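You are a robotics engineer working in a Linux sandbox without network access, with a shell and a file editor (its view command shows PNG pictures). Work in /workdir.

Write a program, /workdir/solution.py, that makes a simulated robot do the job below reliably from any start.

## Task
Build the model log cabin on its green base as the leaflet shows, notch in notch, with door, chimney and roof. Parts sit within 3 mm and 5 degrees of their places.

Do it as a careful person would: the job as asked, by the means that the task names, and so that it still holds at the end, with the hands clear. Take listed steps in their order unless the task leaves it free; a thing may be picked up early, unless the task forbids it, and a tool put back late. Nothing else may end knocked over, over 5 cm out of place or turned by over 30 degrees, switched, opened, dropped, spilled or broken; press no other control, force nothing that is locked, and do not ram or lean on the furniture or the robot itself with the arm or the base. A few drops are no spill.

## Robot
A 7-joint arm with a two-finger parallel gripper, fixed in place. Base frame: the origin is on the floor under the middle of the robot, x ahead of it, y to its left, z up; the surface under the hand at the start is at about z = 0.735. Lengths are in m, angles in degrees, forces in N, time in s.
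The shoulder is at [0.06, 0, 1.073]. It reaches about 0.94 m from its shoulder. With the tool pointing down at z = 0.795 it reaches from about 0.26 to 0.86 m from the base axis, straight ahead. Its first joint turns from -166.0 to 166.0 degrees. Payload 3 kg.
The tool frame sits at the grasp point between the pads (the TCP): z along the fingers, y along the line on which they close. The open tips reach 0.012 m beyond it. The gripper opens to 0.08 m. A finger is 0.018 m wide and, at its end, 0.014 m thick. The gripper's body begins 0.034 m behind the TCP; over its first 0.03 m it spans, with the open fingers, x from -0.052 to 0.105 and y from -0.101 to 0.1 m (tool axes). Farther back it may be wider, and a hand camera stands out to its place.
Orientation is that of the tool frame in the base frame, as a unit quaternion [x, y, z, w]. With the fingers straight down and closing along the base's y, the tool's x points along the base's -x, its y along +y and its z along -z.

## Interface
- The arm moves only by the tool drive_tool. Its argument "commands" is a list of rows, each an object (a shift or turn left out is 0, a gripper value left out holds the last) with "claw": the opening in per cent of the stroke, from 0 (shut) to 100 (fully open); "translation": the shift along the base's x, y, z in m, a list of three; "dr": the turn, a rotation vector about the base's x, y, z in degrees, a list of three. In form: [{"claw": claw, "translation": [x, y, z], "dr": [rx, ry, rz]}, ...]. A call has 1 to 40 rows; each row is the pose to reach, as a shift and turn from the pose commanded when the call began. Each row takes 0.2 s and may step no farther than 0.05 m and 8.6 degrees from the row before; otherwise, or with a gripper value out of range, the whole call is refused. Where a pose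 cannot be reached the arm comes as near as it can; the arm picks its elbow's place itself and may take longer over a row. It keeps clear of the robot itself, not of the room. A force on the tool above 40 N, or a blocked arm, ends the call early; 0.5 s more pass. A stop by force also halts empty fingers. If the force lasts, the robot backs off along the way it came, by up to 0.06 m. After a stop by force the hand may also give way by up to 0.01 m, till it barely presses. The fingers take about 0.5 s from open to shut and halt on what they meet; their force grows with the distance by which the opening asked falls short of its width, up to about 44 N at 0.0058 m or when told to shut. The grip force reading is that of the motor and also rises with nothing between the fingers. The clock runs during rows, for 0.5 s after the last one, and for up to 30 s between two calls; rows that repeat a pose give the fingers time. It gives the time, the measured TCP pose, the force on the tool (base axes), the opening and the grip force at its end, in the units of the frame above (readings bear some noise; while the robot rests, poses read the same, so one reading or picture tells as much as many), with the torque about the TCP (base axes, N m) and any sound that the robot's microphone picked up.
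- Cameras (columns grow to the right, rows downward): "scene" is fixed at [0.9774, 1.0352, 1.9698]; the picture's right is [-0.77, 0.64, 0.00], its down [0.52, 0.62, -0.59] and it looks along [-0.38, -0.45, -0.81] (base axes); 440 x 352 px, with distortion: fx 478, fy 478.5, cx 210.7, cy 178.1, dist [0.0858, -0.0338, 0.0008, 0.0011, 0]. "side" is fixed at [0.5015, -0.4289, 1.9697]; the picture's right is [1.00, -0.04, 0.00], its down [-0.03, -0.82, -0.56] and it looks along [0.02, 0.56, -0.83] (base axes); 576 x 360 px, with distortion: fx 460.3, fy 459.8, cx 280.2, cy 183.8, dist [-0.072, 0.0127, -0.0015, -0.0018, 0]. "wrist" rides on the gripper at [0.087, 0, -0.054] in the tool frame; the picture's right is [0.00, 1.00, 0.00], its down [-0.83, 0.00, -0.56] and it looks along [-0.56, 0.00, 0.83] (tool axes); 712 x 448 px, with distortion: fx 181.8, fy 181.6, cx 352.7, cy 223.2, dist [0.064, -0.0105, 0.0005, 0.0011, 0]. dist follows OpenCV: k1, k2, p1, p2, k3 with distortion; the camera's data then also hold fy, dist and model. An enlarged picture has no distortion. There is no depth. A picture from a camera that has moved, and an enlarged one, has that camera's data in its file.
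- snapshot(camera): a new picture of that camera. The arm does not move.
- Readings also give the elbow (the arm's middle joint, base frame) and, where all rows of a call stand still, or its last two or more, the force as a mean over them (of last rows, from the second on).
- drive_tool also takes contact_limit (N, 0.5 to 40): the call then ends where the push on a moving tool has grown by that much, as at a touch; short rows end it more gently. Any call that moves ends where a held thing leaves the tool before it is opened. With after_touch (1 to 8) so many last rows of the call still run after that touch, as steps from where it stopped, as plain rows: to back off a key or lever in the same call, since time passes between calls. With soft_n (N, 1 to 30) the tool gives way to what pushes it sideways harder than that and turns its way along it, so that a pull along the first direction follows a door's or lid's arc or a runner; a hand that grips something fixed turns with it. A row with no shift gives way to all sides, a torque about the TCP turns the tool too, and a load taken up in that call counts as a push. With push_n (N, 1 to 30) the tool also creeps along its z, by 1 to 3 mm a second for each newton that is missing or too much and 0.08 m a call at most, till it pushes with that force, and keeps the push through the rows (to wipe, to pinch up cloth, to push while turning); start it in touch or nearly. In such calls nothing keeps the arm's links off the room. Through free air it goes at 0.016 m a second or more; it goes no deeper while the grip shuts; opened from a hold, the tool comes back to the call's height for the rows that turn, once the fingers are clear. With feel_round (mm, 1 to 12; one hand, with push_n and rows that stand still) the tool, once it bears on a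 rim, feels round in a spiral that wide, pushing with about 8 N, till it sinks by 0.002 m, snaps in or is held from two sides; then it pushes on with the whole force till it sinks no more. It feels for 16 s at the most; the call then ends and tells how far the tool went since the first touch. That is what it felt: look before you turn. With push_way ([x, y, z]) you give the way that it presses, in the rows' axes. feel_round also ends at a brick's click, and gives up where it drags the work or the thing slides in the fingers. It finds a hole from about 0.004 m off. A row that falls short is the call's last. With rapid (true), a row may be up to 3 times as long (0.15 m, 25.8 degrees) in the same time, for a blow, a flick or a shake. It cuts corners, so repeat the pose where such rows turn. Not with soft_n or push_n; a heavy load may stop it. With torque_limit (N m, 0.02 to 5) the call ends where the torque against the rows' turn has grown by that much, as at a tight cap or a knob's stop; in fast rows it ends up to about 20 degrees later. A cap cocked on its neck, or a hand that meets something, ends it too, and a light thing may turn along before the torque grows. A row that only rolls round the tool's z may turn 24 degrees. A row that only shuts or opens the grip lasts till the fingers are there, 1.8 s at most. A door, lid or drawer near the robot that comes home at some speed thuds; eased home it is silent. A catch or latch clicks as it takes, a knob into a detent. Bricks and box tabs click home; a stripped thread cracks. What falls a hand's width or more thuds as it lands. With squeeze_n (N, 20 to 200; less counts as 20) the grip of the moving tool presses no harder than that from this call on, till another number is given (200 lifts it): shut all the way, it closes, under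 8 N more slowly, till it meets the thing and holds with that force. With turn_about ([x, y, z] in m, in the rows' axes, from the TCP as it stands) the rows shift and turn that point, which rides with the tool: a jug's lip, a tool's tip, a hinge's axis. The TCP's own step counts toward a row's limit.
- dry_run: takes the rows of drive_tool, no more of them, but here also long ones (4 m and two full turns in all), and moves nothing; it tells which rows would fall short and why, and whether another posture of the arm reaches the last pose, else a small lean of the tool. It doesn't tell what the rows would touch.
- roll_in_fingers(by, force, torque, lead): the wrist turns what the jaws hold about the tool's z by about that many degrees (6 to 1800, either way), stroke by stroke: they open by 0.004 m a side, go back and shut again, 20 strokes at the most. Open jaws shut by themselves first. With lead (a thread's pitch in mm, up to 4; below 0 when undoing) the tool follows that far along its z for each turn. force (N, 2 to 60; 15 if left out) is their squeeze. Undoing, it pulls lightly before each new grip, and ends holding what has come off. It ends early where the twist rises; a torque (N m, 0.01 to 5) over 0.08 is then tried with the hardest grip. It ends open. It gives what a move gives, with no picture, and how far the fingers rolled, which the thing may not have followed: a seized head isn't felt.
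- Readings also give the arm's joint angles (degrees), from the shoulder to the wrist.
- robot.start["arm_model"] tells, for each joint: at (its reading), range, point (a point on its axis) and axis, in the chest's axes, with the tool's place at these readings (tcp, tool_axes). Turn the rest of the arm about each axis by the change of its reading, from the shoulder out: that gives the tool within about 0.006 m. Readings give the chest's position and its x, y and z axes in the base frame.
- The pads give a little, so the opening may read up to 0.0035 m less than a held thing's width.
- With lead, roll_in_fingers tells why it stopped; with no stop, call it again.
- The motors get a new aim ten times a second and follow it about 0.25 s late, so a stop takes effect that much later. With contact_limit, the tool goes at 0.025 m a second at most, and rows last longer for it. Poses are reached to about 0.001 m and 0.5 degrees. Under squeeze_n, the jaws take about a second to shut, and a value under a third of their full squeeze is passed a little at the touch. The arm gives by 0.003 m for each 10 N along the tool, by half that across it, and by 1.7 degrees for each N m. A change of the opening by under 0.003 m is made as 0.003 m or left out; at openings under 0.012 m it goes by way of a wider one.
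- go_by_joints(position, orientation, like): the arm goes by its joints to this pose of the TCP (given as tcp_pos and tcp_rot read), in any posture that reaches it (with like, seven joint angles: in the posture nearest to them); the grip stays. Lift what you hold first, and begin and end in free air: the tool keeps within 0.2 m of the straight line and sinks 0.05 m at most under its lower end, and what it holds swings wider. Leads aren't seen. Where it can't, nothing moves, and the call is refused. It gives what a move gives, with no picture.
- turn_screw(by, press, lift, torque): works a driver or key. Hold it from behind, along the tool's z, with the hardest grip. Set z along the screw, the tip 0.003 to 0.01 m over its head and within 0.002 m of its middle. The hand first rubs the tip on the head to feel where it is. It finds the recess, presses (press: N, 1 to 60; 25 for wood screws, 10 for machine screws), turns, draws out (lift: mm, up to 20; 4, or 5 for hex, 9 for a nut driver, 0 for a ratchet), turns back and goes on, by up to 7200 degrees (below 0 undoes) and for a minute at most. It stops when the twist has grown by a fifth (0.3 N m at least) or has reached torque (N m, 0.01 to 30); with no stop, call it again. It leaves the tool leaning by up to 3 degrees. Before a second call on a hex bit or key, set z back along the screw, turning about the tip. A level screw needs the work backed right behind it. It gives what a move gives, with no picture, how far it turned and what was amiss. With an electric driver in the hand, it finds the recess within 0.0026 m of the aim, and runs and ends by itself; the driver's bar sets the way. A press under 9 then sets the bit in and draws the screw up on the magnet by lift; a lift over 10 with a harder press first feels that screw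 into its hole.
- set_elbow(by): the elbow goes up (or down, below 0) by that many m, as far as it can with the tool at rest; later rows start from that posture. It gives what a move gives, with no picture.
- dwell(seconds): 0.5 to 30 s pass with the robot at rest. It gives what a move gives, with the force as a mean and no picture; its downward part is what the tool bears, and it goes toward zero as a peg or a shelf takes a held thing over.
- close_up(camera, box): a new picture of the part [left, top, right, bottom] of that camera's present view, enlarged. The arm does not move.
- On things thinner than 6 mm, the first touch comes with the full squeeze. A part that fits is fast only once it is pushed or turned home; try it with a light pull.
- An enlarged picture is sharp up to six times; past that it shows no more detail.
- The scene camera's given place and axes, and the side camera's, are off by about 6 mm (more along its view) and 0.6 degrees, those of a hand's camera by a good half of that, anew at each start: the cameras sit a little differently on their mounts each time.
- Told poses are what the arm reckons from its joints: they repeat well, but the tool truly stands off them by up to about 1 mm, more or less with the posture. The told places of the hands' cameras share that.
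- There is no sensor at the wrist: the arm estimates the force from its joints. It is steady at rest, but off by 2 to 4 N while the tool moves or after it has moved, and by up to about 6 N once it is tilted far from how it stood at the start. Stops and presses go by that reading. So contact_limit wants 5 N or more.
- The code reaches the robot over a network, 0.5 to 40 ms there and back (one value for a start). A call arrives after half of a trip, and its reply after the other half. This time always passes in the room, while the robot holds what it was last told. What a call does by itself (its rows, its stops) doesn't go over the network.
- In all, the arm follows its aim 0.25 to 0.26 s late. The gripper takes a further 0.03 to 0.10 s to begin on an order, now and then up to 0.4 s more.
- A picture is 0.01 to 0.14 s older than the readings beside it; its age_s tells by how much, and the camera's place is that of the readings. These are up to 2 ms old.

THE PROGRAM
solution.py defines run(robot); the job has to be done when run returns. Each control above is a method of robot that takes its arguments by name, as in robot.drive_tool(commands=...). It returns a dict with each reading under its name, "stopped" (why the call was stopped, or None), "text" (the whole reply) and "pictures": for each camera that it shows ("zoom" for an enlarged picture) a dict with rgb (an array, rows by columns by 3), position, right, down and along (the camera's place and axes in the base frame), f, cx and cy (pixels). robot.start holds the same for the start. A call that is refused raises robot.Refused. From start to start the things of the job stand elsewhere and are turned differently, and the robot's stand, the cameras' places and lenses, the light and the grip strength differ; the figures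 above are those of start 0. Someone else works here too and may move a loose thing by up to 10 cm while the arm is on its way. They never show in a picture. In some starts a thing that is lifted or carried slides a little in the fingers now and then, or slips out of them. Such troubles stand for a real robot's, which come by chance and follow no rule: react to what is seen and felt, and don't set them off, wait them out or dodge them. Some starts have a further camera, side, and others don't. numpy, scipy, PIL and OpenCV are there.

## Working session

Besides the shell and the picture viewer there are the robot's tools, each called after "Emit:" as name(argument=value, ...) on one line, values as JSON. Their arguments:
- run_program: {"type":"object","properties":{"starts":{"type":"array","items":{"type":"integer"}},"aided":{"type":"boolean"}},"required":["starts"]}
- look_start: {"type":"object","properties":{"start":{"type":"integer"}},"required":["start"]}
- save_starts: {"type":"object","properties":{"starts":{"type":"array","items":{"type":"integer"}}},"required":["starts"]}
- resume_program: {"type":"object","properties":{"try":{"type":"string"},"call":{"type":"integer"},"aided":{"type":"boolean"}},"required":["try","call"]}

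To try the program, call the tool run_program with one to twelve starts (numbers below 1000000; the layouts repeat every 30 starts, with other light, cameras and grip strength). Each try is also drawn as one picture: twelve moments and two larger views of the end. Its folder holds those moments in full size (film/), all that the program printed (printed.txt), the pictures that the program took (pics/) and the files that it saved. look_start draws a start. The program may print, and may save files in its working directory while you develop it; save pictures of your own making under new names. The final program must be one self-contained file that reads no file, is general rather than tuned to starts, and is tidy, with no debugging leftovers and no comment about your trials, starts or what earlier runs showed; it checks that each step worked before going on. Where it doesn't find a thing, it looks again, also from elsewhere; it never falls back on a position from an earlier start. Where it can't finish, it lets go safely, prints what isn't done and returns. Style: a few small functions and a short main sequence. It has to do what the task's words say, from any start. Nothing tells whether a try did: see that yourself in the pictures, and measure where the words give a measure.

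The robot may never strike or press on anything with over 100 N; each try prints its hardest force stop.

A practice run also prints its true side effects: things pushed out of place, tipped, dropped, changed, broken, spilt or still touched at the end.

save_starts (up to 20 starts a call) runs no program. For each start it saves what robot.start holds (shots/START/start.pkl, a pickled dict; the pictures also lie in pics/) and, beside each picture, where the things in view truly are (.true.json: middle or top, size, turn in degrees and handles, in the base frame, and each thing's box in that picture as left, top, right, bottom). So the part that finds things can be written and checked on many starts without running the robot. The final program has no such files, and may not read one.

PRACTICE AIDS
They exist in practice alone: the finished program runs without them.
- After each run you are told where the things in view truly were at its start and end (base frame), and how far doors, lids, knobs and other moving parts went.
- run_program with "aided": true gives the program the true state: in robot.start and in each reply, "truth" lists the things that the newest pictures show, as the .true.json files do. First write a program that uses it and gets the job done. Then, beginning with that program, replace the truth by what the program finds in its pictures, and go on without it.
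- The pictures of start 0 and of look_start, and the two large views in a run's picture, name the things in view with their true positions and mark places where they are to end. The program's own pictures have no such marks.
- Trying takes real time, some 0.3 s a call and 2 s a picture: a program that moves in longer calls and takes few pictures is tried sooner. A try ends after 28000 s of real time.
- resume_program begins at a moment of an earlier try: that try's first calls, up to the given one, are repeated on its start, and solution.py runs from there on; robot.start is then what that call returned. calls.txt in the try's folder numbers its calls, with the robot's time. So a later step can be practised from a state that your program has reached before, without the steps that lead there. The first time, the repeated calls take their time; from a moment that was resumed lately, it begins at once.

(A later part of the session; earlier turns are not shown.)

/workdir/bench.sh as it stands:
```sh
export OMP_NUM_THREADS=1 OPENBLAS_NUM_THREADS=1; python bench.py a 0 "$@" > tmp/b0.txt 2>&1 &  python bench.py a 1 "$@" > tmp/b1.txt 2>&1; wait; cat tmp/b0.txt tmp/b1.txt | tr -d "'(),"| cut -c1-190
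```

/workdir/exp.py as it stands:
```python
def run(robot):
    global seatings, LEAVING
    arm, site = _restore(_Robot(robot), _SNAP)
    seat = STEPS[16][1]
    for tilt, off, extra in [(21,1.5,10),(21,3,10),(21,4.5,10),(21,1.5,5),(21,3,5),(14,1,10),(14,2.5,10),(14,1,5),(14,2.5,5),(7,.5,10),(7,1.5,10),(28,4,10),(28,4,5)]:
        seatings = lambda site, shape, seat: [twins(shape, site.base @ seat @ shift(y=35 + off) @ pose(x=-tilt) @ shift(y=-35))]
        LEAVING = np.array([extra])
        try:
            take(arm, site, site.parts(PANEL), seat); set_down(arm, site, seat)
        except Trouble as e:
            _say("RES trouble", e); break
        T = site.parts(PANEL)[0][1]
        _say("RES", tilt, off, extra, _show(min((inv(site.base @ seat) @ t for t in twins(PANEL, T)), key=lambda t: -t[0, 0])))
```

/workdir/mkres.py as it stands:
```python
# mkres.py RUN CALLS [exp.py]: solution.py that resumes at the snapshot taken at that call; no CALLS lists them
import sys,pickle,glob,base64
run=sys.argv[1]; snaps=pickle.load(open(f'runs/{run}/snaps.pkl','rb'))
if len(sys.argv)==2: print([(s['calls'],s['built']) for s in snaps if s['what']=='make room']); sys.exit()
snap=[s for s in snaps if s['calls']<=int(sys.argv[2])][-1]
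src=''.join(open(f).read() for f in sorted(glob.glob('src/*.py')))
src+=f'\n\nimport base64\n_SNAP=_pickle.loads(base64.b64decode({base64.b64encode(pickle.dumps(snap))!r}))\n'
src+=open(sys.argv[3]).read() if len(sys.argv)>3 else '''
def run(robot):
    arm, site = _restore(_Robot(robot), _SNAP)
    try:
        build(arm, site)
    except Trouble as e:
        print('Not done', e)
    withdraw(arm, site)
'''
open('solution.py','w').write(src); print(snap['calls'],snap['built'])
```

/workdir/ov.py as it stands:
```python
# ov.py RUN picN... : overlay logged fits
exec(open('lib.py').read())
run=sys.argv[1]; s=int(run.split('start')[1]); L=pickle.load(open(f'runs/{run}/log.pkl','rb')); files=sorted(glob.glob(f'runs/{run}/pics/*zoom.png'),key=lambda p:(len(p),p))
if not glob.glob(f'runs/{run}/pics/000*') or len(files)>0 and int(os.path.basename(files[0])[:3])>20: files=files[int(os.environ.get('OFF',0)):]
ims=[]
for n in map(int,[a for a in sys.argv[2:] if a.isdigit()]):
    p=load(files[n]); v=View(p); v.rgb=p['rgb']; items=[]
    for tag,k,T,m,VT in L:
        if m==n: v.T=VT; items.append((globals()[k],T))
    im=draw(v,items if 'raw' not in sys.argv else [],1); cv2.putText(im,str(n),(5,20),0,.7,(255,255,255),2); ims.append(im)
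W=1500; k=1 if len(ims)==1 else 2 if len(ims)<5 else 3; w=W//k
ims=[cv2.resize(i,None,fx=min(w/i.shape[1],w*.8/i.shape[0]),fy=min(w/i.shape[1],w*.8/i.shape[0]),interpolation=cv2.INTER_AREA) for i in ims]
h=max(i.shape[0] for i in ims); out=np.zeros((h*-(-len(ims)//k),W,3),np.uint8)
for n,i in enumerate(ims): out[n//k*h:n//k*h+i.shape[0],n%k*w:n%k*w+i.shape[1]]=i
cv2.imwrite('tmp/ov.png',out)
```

```bash
cd /workdir && cat bench.py; cat tmp/b0.txt tmp/b1.txt | tr -d "'(),"| cut -c1-170 > tmp/bench_old.txt; cat tmp/bench_old.txt
```

```text
# bench.py TAG PART: survey benchmark on saved runs (found / missed / phantoms after study)
exec(open('lib.py').read())
cv2.setNumThreads(1)
runs=[r for r in sorted(os.listdir('runs')) if r[:3] in ('046','048','050') and r[-3:] not in('203','205')]
if len(sys.argv)>3: runs=[r for r in runs if r.split('start')[1] in sys.argv[3:]]
for run in runs[int(sys.argv[2])::2] if sys.argv[2]!='all' else runs:
    s=int(run.split('start')[1]); S0,sn=snapsite(run,0); TS=truesite(s); S=Site(S0.base); S.fixtures=S0.fixtures
    views=[zoomview(run,n,sn,80) for n in range(2,8)]
    if 'white_balance' in globals():
        t=white_balance(S,views)
        for v in views: v.develop(t)
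    P=[(S.table@shift(x,row),half) for x,wide in ((-340,280),(350,280),(0,170)) for row,half in ((-110,(wide,145)),(120,(280,150)))]
    t0=time.time()
    for v,(m,h) in list(zip(views,P))[:-1]: S.study(v,m,h)
    real=[];ph=[];left=list(TS.loose)
    for sc,p in sorted(S.sightings,key=lambda x:-x[0]):
        if not S.holds(p) or p[0] is CHIMNEY: continue
        hit=[q for q in left if q[0] is p[0] and norm((q[1]-p[1])[:2,3])<.012 and (p[0] is not GABLE or p[1][2,2]>.9)]
        if hit: real.append(sc); left=[q for q in left if q is not hit[0]]
        else: ph.append((NAME[p[0]],round(float(sc),2),show(inv(S.base)@p[1])[:3].round().astype(int).tolist()))
    print(s,len(real),'min %.2f med %.2f'%(min(real),np.median(real)),'MISS' if left else '',[(NAME[q[0]],show(inv(S.base)@q[1])[:2].round().astype(int).tolist()) for q in left] or '',ph or '','' if S.parts(CHIMNEY) else 'nochim','%.0fs'%(time.time()-t0),flush=True)
0 [531. 428.] [-74.4 157.4  -7.2] [NO NO NO NO] 7s
1 [531. 358.] [-66.7 146.5   3.2] [NO NO NO NO] 8s
3 [528.  76.] [ -3.1 156.5  -5.1] [w32c5.4 w32c5.4 leaf leaf] 2s
4 [531. 428.] [ 25.4 125.    1.2] [leaf leaf leaf leaf] 0s
5 [389. 499.] [  5.4 157.   -0.8] [w25c6.6 w25c6.6 w32c5.4 leaf] 55s
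6 [460. 428.] [ 11.6 147.1  -5.5] [leaf leaf leaf leaf] 0s
9 [495. 464.] [ -1.1 144.2  -0.5] [NO NO leaf leaf] 4s
11 [495. 464.] [ -1.4 147.4  -1.4] [NO NO leaf leaf] 4s
12 [531. 499.] [ -5.2 165.3   2.6] [NO NO NO NO] 7s
13 [460. 499.] [-76.3 173.3  11. ] [w25c6.7 NO NO NO] 10s
14 [531. 358.] [-71.7 125.8  -1.5] [NO NO NO NO] 9s
15 [495. 393.] [ 61.1 166.1  12.4] [w25c6.5 w25c6.5 w25c6.5 NO] 8s
16 [678. -74.] [-90.9 152.6   5. ] [NO NO NO NO] 10s
20 [531. 428.] [-25.2 136.5   4.9] [NO NO NO NO] 8s
21 [531. 358.] [-85.7 167.4  -3.6] [NO NO NO NO] 9s
26 [495. 322.] [  0.2 137.2  -2.3] [leaf leaf leaf leaf] 0s
27 [495. 393.] [ -0.3 155.5  -0.7] [w25c6.4 w25c6.4 w25c6.4 leaf] 4s
```

```bash
cd /workdir && sed -i "s/('046','048','050') and r\[-3:\] not in('203','205')/('046','051','050') and r[-3:] not in('203','205') and r not in ('050_start200','050_start204','050_start207','050_start208','050_start210')/" bench.py && timeout 1500 sh bench.sh > tmp/bench_new.txt 2>&1; cat tmp/bench_new.txt
```

```text
Still running in the background as job /tmp/bash_jobs.1000/afefa6112986 (pid 20305).
```

```bash
cd /workdir && cat tmp/bench_new.txt
```

```text
43 16 min 0.51 med 0.61     46s
46 16 min 0.50 med 0.63     38s
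50 16 min 0.47 med 0.57     37s
62 16 min 0.43 med 0.56     34s
64 16 min 0.48 med 0.62     38s
66 16 min 0.46 med 0.56     34s
201 16 min 0.47 med 0.59     37s
206 16 min 0.33 med 0.57     36s
211 16 min 0.54 med 0.62     41s
204 16 min 0.55 med 0.61     44s
208 16 min 0.37 med 0.57     42s
212 16 min 0.46 med 0.57     44s
214 16 min 0.47 med 0.56     45s
216 16 min 0.43 med 0.58     48s
218 16 min 0.53 med 0.61     49s
44 16 min 0.54 med 0.63     45s
48 16 min 0.57 med 0.61     39s
61 16 min 0.50 med 0.60     34s
63 16 min 0.48 med 0.59     32s
65 16 min 0.38 med 0.55     33s
68 16 min 0.52 med 0.60     36s
202 16 min 0.41 med 0.56     37s
209 16 min 0.47 med 0.57     36s
200 16 min 0.47 med 0.58     38s
207 16 min 0.45 med 0.56     41s
210 16 min 0.41 med 0.50     49s
213 16 min 0.43 med 0.54     42s
215 16 min 0.45 med 0.56     46s
217 16 min 0.52 med 0.59     50s
```

```bash
cd /workdir && python mkres.py 051_start210 316
```

```text
315 9
```

Emit:
resume_program(try="051_start210", call=315, aided=true)

```text
start 210: the program ran to its end; ended at 1228 s after 247 calls; force stops 0; side effects: none; picture: runs/053_start210/film.png
truly, at the start (base frame, m): model cabin base middle [0.541, 0.418, 0.759], turned -45.0 degrees; long toy log middle [0.25, 0.469, 0.756], turned -45.0 degrees; long toy log middle [0.285, 0.504, 0.756], turned -45.0 degrees; short toy log middle [0.589, 0.13, 0.756], turned -45.0 degrees; short toy log middle [0.624, 0.165, 0.756], turned -45.0 degrees; long toy log middle [0.32, 0.54, 0.756], turned -45.0 degrees; long toy log middle [0.356, 0.575, 0.756], turned -45.0 degrees; short toy log middle [0.66, 0.2, 0.756], turned -45.0 degrees; short toy log middle [0.695, 0.236, 0.756], turned -45.0 degrees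; long toy log middle [0.391, 0.61, 0.756], turned -45.0 degrees; long toy log middle [0.348, 0.802, 0.752], turned -80.0 degrees; toy gable middle [0.73, 0.271, 0.775], turned -45.0 degrees; toy roof panel middle [0.177, 0.723, 0.752], turned 125.0 degrees; toy gable middle [0.766, 0.306, 0.775], turned -45.0 degrees; toy roof panel middle [0.725, 0.05, 0.756], turned -128.0 degrees; toy ridge pole middle [0.426, 0.306, 0.752], turned -45.0 degrees
truly, at the end (base frame, m): model cabin base middle [0.541, 0.418, 0.759], turned -45.0 degrees; long toy log middle [0.563, 0.46, 0.799], turned -45.0 degrees; long toy log middle [0.499, 0.396, 0.774], turned -45.0 degrees; short toy log middle [0.489, 0.471, 0.811], turned -135.0 degrees; short toy log middle [0.489, 0.471, 0.787], turned -135.0 degrees; long toy log middle [0.563, 0.46, 0.774], turned -45.0 degrees; long toy log middle [0.499, 0.396, 0.799], turned -45.0 degrees; short toy log middle [0.573, 0.386, 0.811], turned -135.0 degrees; short toy log middle [0.574, 0.386, 0.787], turned -135.0 degrees; long toy log middle [0.563, 0.461, 0.823], turned -45.0 degrees; long toy log middle [0.406, 0.831, 0.747], turned -24.0 degrees; toy gable middle [0.73, 0.271, 0.775], turned -45.0 degrees; toy roof panel middle [0.177, 0.723, 0.752], turned 125.0 degrees; toy gable middle [0.766, 0.306, 0.775], turned -45.0 degrees; toy roof panel middle [0.725, 0.05, 0.756], turned -128.0 degrees; toy ridge pole middle [0.293, 0.538, 0.752], turned -45.0 degrees
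Trying again: the long log is not where it was
Trying again: the door slipped out of the fingers
Trying again: no long log can be gripped
Trying again: the fingers missed the long log
Trying again: no long log can be gripped
Trying again: no long log can be gripped
Trying again: no long log can be gripped
Trying again: no long log can be gripped
Trying again: no long log can be gripped
Trying again: no long log can be gripped
Trying again: no long log can be gripped
Trying again: no long log can be gripped
Trying again: no long log can be gripped
Not done the long log could not be seated, so the steps from there on are left
```

```bash
cd /workdir; sed 's/  */ /g; s/\[ /[/g' runs/053_start210/log.txt | grep -v "shows\|base\|down" | cut -c1-130 | head -32
```

```text
c320 sight long log 0.07 [-393.2 133.6 -7.3 -48.1 7.8 142.6] pic0
c320 Trying again: the long log is not where it was
c337 sight door 0.81 [-380.2 50.7 -18.5 0.2 0. 0.2] pic4
c337 take door 0.9 [-380.2 50.5 33.5 180. 0.2 -89.8] [-0. -0. 52. 180. 0. -90.] 
c342 load door 0.78 [-380.2 51.6 21.8 1.7 -0. 0. ] [0.7 -0.5 -0.7 0.3 -1.5 -0. ] pic5
c344 ! drive_tool stopped in row 9: the held thing left the tool; the commanded pose is [-1.0, 0.7, -0.9] 0.0 []
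c344 Trying again: the door slipped out of the fingers
c353 seat long log 0.76 [-0. -46. 37. -10.2 -0.1 -0.1] 
c383 sight door 0.74 [-335.7 70. 0.8 5.5 88.9 -173.4] pic17
c383 take door 2.22 [-383.4 69.1 15.7 179.9 1.1 1.1] [-14. 0. 48. -0. 90. 0.] 
c388 load door 0.75 [-336. 70.5 43.8 179.4 88.6 -0.1] [-1.4 -0.4 -0.7 0. 2.4 0.1] pic18
c394 load door 0.72 [258.8 -130.8 27.1 167.3 89.5 -102.5] [0.3 0.1 0.3 -0.2 0.2 -0. ] pic19
c400 seated door 0.78 [259.2 -71.9 0.1 3.1 -88.4 87.2] [1.9 0.1 58.4 -179.8 -1.6 -179.9] pic20
c400 Trying again: no long log can be gripped
c433 sight long log 0.64 [-371.7 187. -15. 95.4 -0.1 21.5] pic31
c435 sight long log 0.64 [-371.7 187.1 -15.4 96.1 -0.3 21.5] pic32
c435 take long log 5.99 [-439.3 136.6 -9.9 179.6 -36.1 111.7] [-81.4 8.2 21.5 180. 60. 90. ] 
c438 Trying again: the fingers missed the long log
c452 Trying again: no long log can be gripped
c461 Trying again: no long log can be gripped
c470 Trying again: no long log can be gripped
c479 Trying again: no long log can be gripped
c513 Trying again: no long log can be gripped
c525 Trying again: no long log can be gripped
c534 Trying again: no long log can be gripped
c543 Trying again: no long log can be gripped
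c552 Trying again: no long log can be gripped
c561 Not done the long log could not be seated, so the steps from there on are left
```

```bash
cd /workdir && grep "^c43[3-9]" runs/053_start210/moves.txt | cut -c1-150; ls runs/053_start210/pics | head -3; ls runs/053_start210/film | head -20; OFF=1 python ov.py 053_start210 31 32 33 34
```

```text
c434 drive 854.8 [75.7, 64.3, -4.2, 70.8, -6.5, 10.2, -165.5] [] [0.3057, 0.8035, 0.8024] [-3.4, -0.1, -1.5] 0.033
c436 drive 856.1 [75.8, 70.7, -5.0, 62.6, -6.7, 11.0, -164.3] [] [0.3109, 0.8162, 0.7809] [-1.8, -1.4, -0.7] 0.033
c437 drive 858.3 [74.2, 84.1, -3.4, 41.1, -6.5, 19.3, -165.8] [] [0.3203, 0.8367, 0.7528] [-1.8, -1.1, 0.6] 0.033
c438 drive 859.2 [74.2, 84.1, -3.4, 41.1, -6.5, 19.3, -165.8] [] [0.3203, 0.8367, 0.7527] [-1.8, -1.1, 0.7] 0.0151
c439 drive 860.1 [74.2, 84.1, -3.4, 41.1, -6.5, 19.3, -165.8] [] [0.3203, 0.8368, 0.7528] [-1.8, -1.2, 0.8] 0.0151
352_zoom.json
352_zoom.png
357_zoom.json
00_564s.png
01_603s.png
02_692s.png
03_729s.png
04_770s.png
05_838s.png
06_932s.png
07_981s.png
08_1038s.png
09_1098s.png
10_1224s.png
11_1228s.png
```

View /workdir/tmp/ov.png

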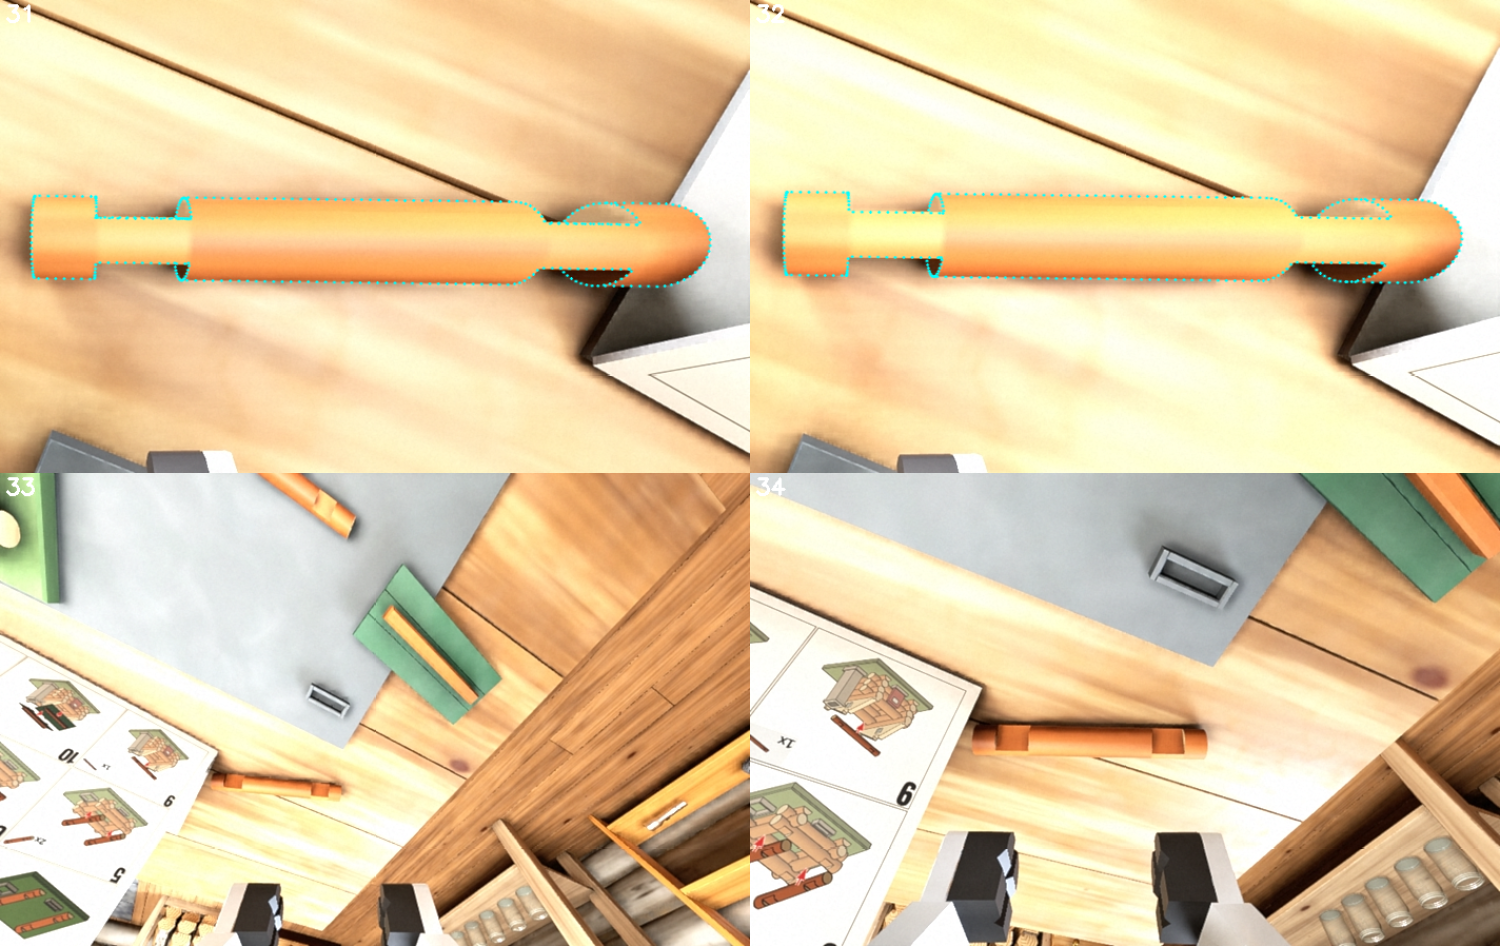

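```bash
cd /workdir && ls && wc -l src/*.py && cat mk.sh && cat src/a_geom.py src/b_kit.py
```

```text
bench.py
bench.sh
devlib.py
dims.py
dv.py
e1.py
e2.py
e3.py
e4.py
e5.py
ed.py
exp.py
exp10.py
exp_topple.py
lg.sh
lib.py
log.txt
mk.sh
mkres.py
mont.py
mv.py
old
ov.py
pics
runs
shots
solution.py
src
start0
t1.py
t10.py
t11.py
t12.py
t13.py
t14.py
t15.py
t16.py
t17.py
t18.py
t19.py
t2.py
t20.py
t21.py
t22.py
t23.py
t24.py
t25.py
t26.py
t27.py
t28.py
t29.py
t3.py
t30.py
t31.py
t32.py
t33.py
t34.py
t35.py
t36.py
t37.py
t4.py
t40.py
t41.py
t42.py
t43.py
t44.py
t45.py
t5.py
t50.py
t51.py
t52.py
t53.py
t54.py
t55.py
t56.py
t57.py
t6.py
t60.py
t61.py
t62.py
t63.py
t64.py
t65.py
t66.py
t67.py
t68.py
t69.py
t7.py
t70.py
t71.py
t72.py
t73.py
t74.py
t75.py
t76.py
t77.py
t77b.py
t78.py
t79.py
t8.py
t80.py
t80b.py
t81.py
t82.py
t9.py
tmp
truthlib.py
zs.py
  203 src/a_geom.py
  121 src/b_kit.py
  255 src/c_view.py
  155 src/d_kin.py
  225 src/e_site.py
  271 src/f_plan.py
  473 src/g_job.py
   99 src/z_debug.py
 1802 total
cat /workdir/src/*.py > /workdir/solution.py
"""Builds the model log cabin.

Every thing is known as a solid model. The hand camera finds the models by their edges and colours. Each part
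is then gripped in a way that is free of collisions at both ends, measured in the hand over its place,
lowered by feel, let go and checked.
"""
import collections
import contextlib
import functools
import itertools

import cv2
import numpy as np
from scipy.spatial import ConvexHull, cKDTree
from scipy.spatial.transform import Rotation

MM = 0.001
inv = np.linalg.inv
norm = np.linalg.norm


# ---------------------------------------------------------------- Poses and solids

def pose(at=(0, 0, 0), x=0.0, y=0.0, z=0.0):
    """A 4x4 pose: turned about x, then y, then z (degrees), and put at a point."""
    T = np.eye(4)
    T[:3, :3] = Rotation.from_euler("xyz", [x, y, z], degrees=True).as_matrix()
    T[:3, 3] = at
    return T


def shift(x=0.0, y=0.0, z=0.0):
    """A shift in mm, as a pose."""
    T = np.eye(4)
    T[:3, 3] = x * MM, y * MM, z * MM
    return T


def nudge(step):
    """The pose of a shift and a rotation vector (radians)."""
    T = np.eye(4)
    T[:3, :3] = cv2.Rodrigues(np.asarray(step[3:6], float))[0]
    T[:3, 3] = step[:3]
    return T


def turn(A, B):
    """The rotation vector (degrees, base axes) that leads from one pose to another."""
    return Rotation.from_matrix(B[:3, :3] @ A[:3, :3].T).as_rotvec(degrees=True)


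def near(A, B, distance, angle):
    """Whether two poses agree within so many mm and degrees."""
    return norm((A - B)[:3, 3]) < distance * MM and norm(turn(A, B)) < angle


def straight(A, B, stride):
    """Poses on the straight way from A to B, at most a stride apart."""
    step = np.r_[(B - A)[:3, 3], np.radians(turn(A, B))]
    count, pivot = int(max(norm(step[:3]) / stride, norm(step[3:]) / 0.1)) + 1, pose(A[:3, 3])
    return [pivot @ nudge(step * (k + 1) / count) @ inv(pivot) @ A for k in range(count)]


def apply(T, points):
    return points @ T[:3, :3].T + T[:3, 3]


def unit(v):
    return v / np.maximum(norm(v, axis=-1, keepdims=True), 1e-12)


def block(x, y, z):
    """The corners of a box given by its spans in mm."""
    return np.array(list(itertools.product(x, y, z))) * MM


def bevelled(x, y, z, width, height):
    """A box whose edges at the second z are bevelled."""
    narrow = [np.add(span, (width, -width)) for span in (x, y)]
    return np.vstack([block(x, y, (z[0], z[1] - height * np.sign(z[1] - z[0]))), block(*narrow, z[1:])])


def slab(outline, thickness):
    """An outline of (x, z) in mm, drawn out along y."""
    return np.array([(x, y, z) for x, z in outline for y in (-thickness / 2, thickness / 2)]) * MM


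def rod(x, radius, z):
    """A round piece along x, cut flat to the span z."""
    lo, hi = np.arcsin(np.clip(np.array(z) / radius, -1, 1))
    angles = np.linspace(lo, hi, 1 + round((hi - lo) / np.pi * 12))
    return np.array([(end, side * radius * np.cos(a), radius * np.sin(a))
                     for end in x for side in (-1, 1) for a in angles]) * MM


def notched(half, radius, notch, width, cut, rest=(-99, 99)):
    """A log along x with notches at +-notch, where only the span of z named by cut is left."""
    ends = [-half, -notch - width / 2, -notch + width / 2, notch - width / 2, notch + width / 2, half]
    return [rod(ends[i:i + 2], radius, cut if i % 2 else rest) for i in range(5)]


def moved(T, solids):
    return [apply(T, corners) for corners in solids]


def mirrored(*solids):
    """The solids and their copies half a turn about z."""
    return [*solids, *moved(pose(z=180), solids)]


class Shape:
    """A union of convex solids, given as lists of corner points under the names of their paints."""

    def __init__(self, **paints):
        self.paints, self.planes, samples, names = paints, [], [], []
        for name, solids in paints.items():
            hulls = [ConvexHull(corners) for corners in solids]
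            planes = [np.unique(h.equations.round(7), axis=0) for h in hulls]
            samples.append(self.bare(np.vstack([self.edge_samples(h) for h in hulls]), planes))
            names += [name] * len(samples[-1])
            self.planes += planes
        self.point, self.tangent, self.n1, self.n2 = np.vstack(samples).transpose(1, 0, 2)
        self.paint = np.array([list(PAINTS).index(name) for name in names])
        self.sharp = np.sum(self.n1 * self.n2, axis=1) < 0.9
        self.inner = self.point - 3 * MM * unit(self.n1 + self.n2)
        self.corners = np.vstack([corners for solids in paints.values() for corners in solids])
        self.low, self.high = self.corners.min(0), self.corners.max(0)
        self.middle, self.radius = (self.low + self.high) / 2, norm(self.high - self.low) / 2

    @staticmethod
    def edge_samples(hull):
        """Rows of (point, tangent, the two faces' normals) along the edges of a hull."""
        rows = []
        for i, (triangle, neighbours) in enumerate(zip(hull.simplices, hull.neighbors)):
            for k, j in enumerate(neighbours):
                n1, n2 = hull.equations[[i, j], :3]
                a, b = hull.points[np.delete(triangle, k)]
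                if i < j and n1 @ n2 < 0.9999:
                    count = int(norm(b - a) / (2.5 * MM)) + 1
                    along = a + (b - a) * (np.arange(count)[:, None] + 0.5) / count
                    rows.append(np.stack(np.broadcast_arrays(along, unit(b - a), n1, n2), axis=1))
        return np.vstack(rows)

    def bare(self, edges, planes):
        """The samples that are still edges, outer or inner ones, when the solids are joined."""
        point, _, n1, n2 = edges.transpose(1, 0, 2)
        out, side = 0.2 * MM * unit(n1 + n2), 0.2 * MM * unit(n1 - n2)
        first, second, both = (self.distance(point + probe, planes) > 0
                               for probe in (0.35 * out + side, 0.35 * out - side, 2 * out))
        edges[~first, 2] *= -1
        edges[~second, 3] *= -1
        return edges[first & second | (first ^ second) & ~both]

    def distance(self, points, planes=None):
        """About how far points (in the shape's frame) lie outside it; below 0 inside."""
        return np.min([(points @ p[:, :3].T + p[:, 3]).max(-1) for p in planes or self.planes], axis=0)

    def hides(self, points, eye):
        """Which points (in the shape's frame) it hides from the eye."""
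        hidden = np.zeros(len(points), bool)
        for p in self.planes:
            outside = points @ p[:, :3].T + p[:, 3] + 0.15 * MM
            slope = (eye - points) @ p[:, :3].T + 1e-12
            cut = -outside / slope
            hidden |= np.where(slope < 0, cut, 0).max(1).clip(0) < np.where(slope > 0, cut, 1).min(1).clip(None, 1)
        return hidden

    def outline(self, eye):
        """Indices of the edge samples that show from the eye (in the shape's frame)."""
        facing1, facing2 = (np.sum(n * (eye - self.point), axis=1) > 0 for n in (self.n1, self.n2))
        index = np.flatnonzero((facing1 ^ facing2) | (facing1 & self.sharp))
        return index[~self.hides(self.point[index], eye)]


def touches(a, A, b, B, margin):
    """Whether shape a at pose A comes within the margin of shape b at pose B."""
    middle = (A[:3, :3] @ a.middle + A[:3, 3] - B[:3, 3]) @ B[:3, :3]
    if (abs(middle - b.middle) > b.high - b.middle + a.radius + margin).any():
        return False
    for one, other, T in ((a, b, inv(B) @ A), (b, a, inv(A) @ B)):
        if (abs(apply(T, one.middle) - other.middle) - abs(T[:3, :3]) @ (one.high - one.middle) > other.high - other.middle + margin).any():
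            return False
        points = apply(T, one.point)
        points = points[np.all((points > other.low - margin) & (points < other.high + margin), axis=1)]
        if len(points) and other.distance(points).min() < margin:
            return True
    return False


def resting(shape, T):
    """The shape turned as by T, with its middle over the origin and its lowest point at z = 0."""
    return pose(-np.r_[apply(T, shape.middle)[:2], apply(T, shape.corners)[:, 2].min()]) @ T


# How well the a and b of a Lab colour suit each paint: 0 or less not at all, 1 or more fully.
PAINTS = {
    "log": lambda a, b: np.minimum((a - 5) / 10, (b - 0.6 * a) / 6),
    "red": lambda a, b: np.minimum((a - 10) / 10, (1.3 * a - b) / 6),
    "green": lambda a, b: (-a - 3) / 6,
    "pale": lambda a, b: np.minimum((b - 2) / 8, (0.62 * b - a + 3) / 6),
    "grey": lambda a, b: (28 - np.hypot(a, b)) / 10,
    "any": lambda a, b: np.ones_like(a),
}


# ---------------------------------------------------------------- The kit (mm)

def socket(x, y, height):
    """A rim with a lead-in round an opening of the given half sizes."""
    def wall(inner, length):
        outline = [(0, 0), (4.3, 0), (4.3, height), (1.5, height), (0, height - 1.5)]
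        return slab([(inner + u, z) for u, z in outline], 2 * length + 8.6)
    return mirrored(wall(x, y), apply(pose(z=90), wall(y, x)))


@functools.cache
def fingers(gap):
    """The fingers in the tool's frame, opened by that many mm."""
    g = gap / 2
    return Shape(any=mirrored(
        block((-9, 9), (g, g + 14), (-5.6, 12)), block((-10.5, 10.5), (g + 13, g + 26), (-34, -22)),
        np.vstack([block((-9, 9), (g + 8, g + 15), [-5.6]), block((-10.5, 10.5), (g + 17, g + 26), [-22])])))


def fingertips(gap):
    """What the hand camera sees of the fingers' ends: dark pads on pale backs."""
    pad, back = (mirrored(block((-9, 9), np.add(span, gap / 2), (-5.6, 9))) for span in ((0, 9.5), (9.5, 13.5)))
    return Shape(grey=pad, any=back)


PALM = Shape(any=[np.vstack([block((-19, 19), (-101, 101), [-33]), block((-24, 24), (-106, 106), [-43]),
                             block((-34, 34), (-106, 106), (-75, -107))]),
                  block((-56, -29), (-17, 17), (-87, -42)), block((-48, 48), (-48, 48), (-170, -105))])
CAMERA = Shape(any=[block((70, 118), (-20, 20), (-90, -45)), block((30, 80), (-10, 10), (-107, -68))])
BASE = Shape(
    green=[bevelled((-105.3, 132.4), (-92, 92), (-18, 0), 1.6, 3.5)],
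    log=mirrored(*moved(shift(x=60) @ pose(z=90), notched(75, 12, 45, 25.3, (0, 6), (0, 99)))),
    grey=moved(shift(y=-67.1), socket(20.5, 4.5, 10)) + moved(shift(x=107.2), socket(15.5, 18.5, 12)))
MAT = Shape(grey=[block((-438, 438), (-148, 148), (0, 9)), *moved(shift(-392.5, 101.5, 9), socket(20.5, 4.5, 10))])
APRON = Shape(any=[block((-441, 441), (-151, 151), (0, 9))])
TABLE_TOP = Shape(any=[block((-605, 605), (-200, 500), (-9, 200))])
LEAFLET = Shape(grey=moved(shift(z=9) @ pose(x=-30), [block((-210, 210), (0, 1), (0, 297))]))
EASEL = Shape(any=moved(pose(z=90), [slab([(-10, 0), (147, 272), (155, 272), (200, 0)], 430)]))
LONG = Shape(log=notched(90, 12, 60, 25.4, (-6, 6)))
SHORT = Shape(log=notched(75, 12, 45, 25.4, (-6, 6)))
RIDGE = Shape(log=notched(85, 7.9, 60, 15.3, (-4.1, 4.1)))
GABLE = Shape(
    pale=notched(83, 11.8, 45, 25.4, (-6, 99)) + mirrored(
        slab([(8.6, 5), (75.3, 5), (75.3, 14.3), (8.6, 51.2)], 14.5), block((0, 8.6), (-7.25, 7.25), (5, 43.3)),
        slab([(75.3, 5), (83, 5), (83, 19.7), (77.8, 19.7), (75.3, 14.3)], 14.5)),
    any=[block((-9, 9), (-7.5, 7.5), (18.3, 36.6))])
GABLE.paint[(GABLE.point[:, 2] < 7 * MM) & (abs(GABLE.point[:, 0]) < 82.5 * MM)] = list(PAINTS).index("log")
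PANEL = Shape(
    green=[block((-82.5, 82.5), (-35, 35), (0, 4.8))],
    log=[bevelled((-70, 70), (-6, 6), (4.8, 17.8), 2, 2)],
    any=mirrored(bevelled((41, 51), (-20, 20), (0, -6.2), 2.5, 3)))
DOOR = Shape(red=[block((-20, 20), (-4, 4), (0, 58))], any=[block((-10.3, 10.3), (-4.3, 4.3), (35.8, 50.2))])
CHIMNEY = Shape(grey=[block((-15, 15), (-18, 18), (0, 121.6)), block((-17, 17), (-20, 20), (121.6, 129))],
                any=[block((-9, 9), (-12, 12), (128, 129.2))])

NAMES = {LONG: "long log", SHORT: "short log", RIDGE: "ridge pole", GABLE: "gable", PANEL: "roof panel",
         DOOR: "door", CHIMNEY: "chimney"}
LOGS = LONG, SHORT, RIDGE
UPRIGHT, CROSSWISE = np.eye(4), pose(z=90)
SURFACE, HIGH = 0.735, 0.37
TABLE = -27
COURSE = 12.3
HOVER, LIFT = 60, 40

# The leaflet's steps: each part with its seat, measured from the middle of the cabin on top of the base.
STEPS = [
    *[(LONG, shift(y=45 * side, z=course * COURSE)) if course % 2 else
      (SHORT, shift(x=60 * side, z=course * COURSE) @ CROSSWISE) for course in range(1, 6) for side in (1, -1)],
    (CHIMNEY, shift(x=107.2)), (DOOR, shift(y=-67.1)),
    *[(GABLE, shift(x=60 * side, z=6 * COURSE) @ CROSSWISE) for side in (1, -1)],
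    (RIDGE, shift(z=6 * COURSE + 47.4)),
    *[(PANEL, pose(z=side) @ shift(y=-44.2, z=6 * COURSE + 31.5) @ pose(x=28.95)) for side in (180, 0)]]


@functools.cache
def cabin(steps):
    """The base with the parts of these steps, as one shape."""
    paints = collections.defaultdict(list)
    for shape, seat in [(BASE, UPRIGHT), *[STEPS[step] for step in steps]]:
        for name, solids in shape.paints.items():
            paints[name] += moved(seat, solids)
    return Shape(**paints)


def log_pinches(width, *offsets):
    return [(shift(x=x * side) @ pose(x=roll), width, x / 65)
            for x in offsets for side in (1, -1)[:1 + bool(x)] for roll in range(0, 180, 5)]


def notch_grips(x, width, *rolls):
    """Tool poses that pinch the end piece of a log at any lean, with a corner of one finger in the notch."""
    return [(pose(x=roll) @ shift(x * side, 0, 7.7) @ pose(z=way) @ shift(x=9 - lean / rate) @ pose(y=180 + lean) @ shift(9, 0, -12),
             width, 3.5 + (rate - 6) / 10)
            for roll, side, way, lean, rate in itertools.product(rolls, (1, -1), (90, -90), range(0, 91, 5), (6, 9))]


# Where each part can be pinched: the middle between the pads, with y as the line of closing, the width
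# and how unsure the hold is.
PINCHES = {
    LONG: log_pinches(23, 0, 18, 36.6, 46, 75, 83),
    SHORT: log_pinches(23, 0, 20, 31, 68),
    RIDGE: log_pinches(15, 0, 20, 38, 50, 79),
    GABLE: [(shift(x=x, z=31 - abs(x) / 6), 14.5, abs(x) / 65) for x in (0, 20, -20, 36, -36, 46, -46)]
    + [(shift(x * side, y, top / 2 - 5.9) @ pose(x=90), top + 11.8, 1 + x / 130 + abs(y) / 6)
       for x, top in ((8.6, 51.2), (78, 19.7)) for side in (1, -1) for y in (0, 3, -3)],
    PANEL: [(shift(x=x, z=15), 12, abs(x) / 65) for x in (0, 25, -25, 50, -50)],
    DOOR: [(shift(y=y, z=48) @ CROSSWISE, 40, abs(y) / 65) for y in (0, 4, -4, 9.5, -9.5)]
    + [(shift(x=x, z=48), 8, 1) for x in (10, -10)],
    CHIMNEY: [(shift(z=z) @ way, width, (105 - z) / 65)
              for z in (105, 65) for way, width in ((UPRIGHT, 36), (CROSSWISE, 30))]}
NOTCH_GRIPS = {LONG: notch_grips(81.35, 17.3, 0, 180), SHORT: notch_grips(66.35, 17.3, 0, 180), GABLE: notch_grips(70.35, 25.3, 180)}

# How far the tool may lean from upright to take or set a part, in degrees.
LEANS = {shape: 42 if shape in LOGS else 62 for shape in NAMES} | {GABLE: 92}

# The ways in which parts can rest on the table, the best to set them down in first.
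RESTS = {shape: [UPRIGHT] for shape in NAMES} | {
    DOOR: [UPRIGHT, pose(x=90), pose(y=90)], CHIMNEY: [UPRIGHT, pose(x=90), pose(y=90)],
    GABLE: [pose(y=90), pose(x=96), UPRIGHT]}
```

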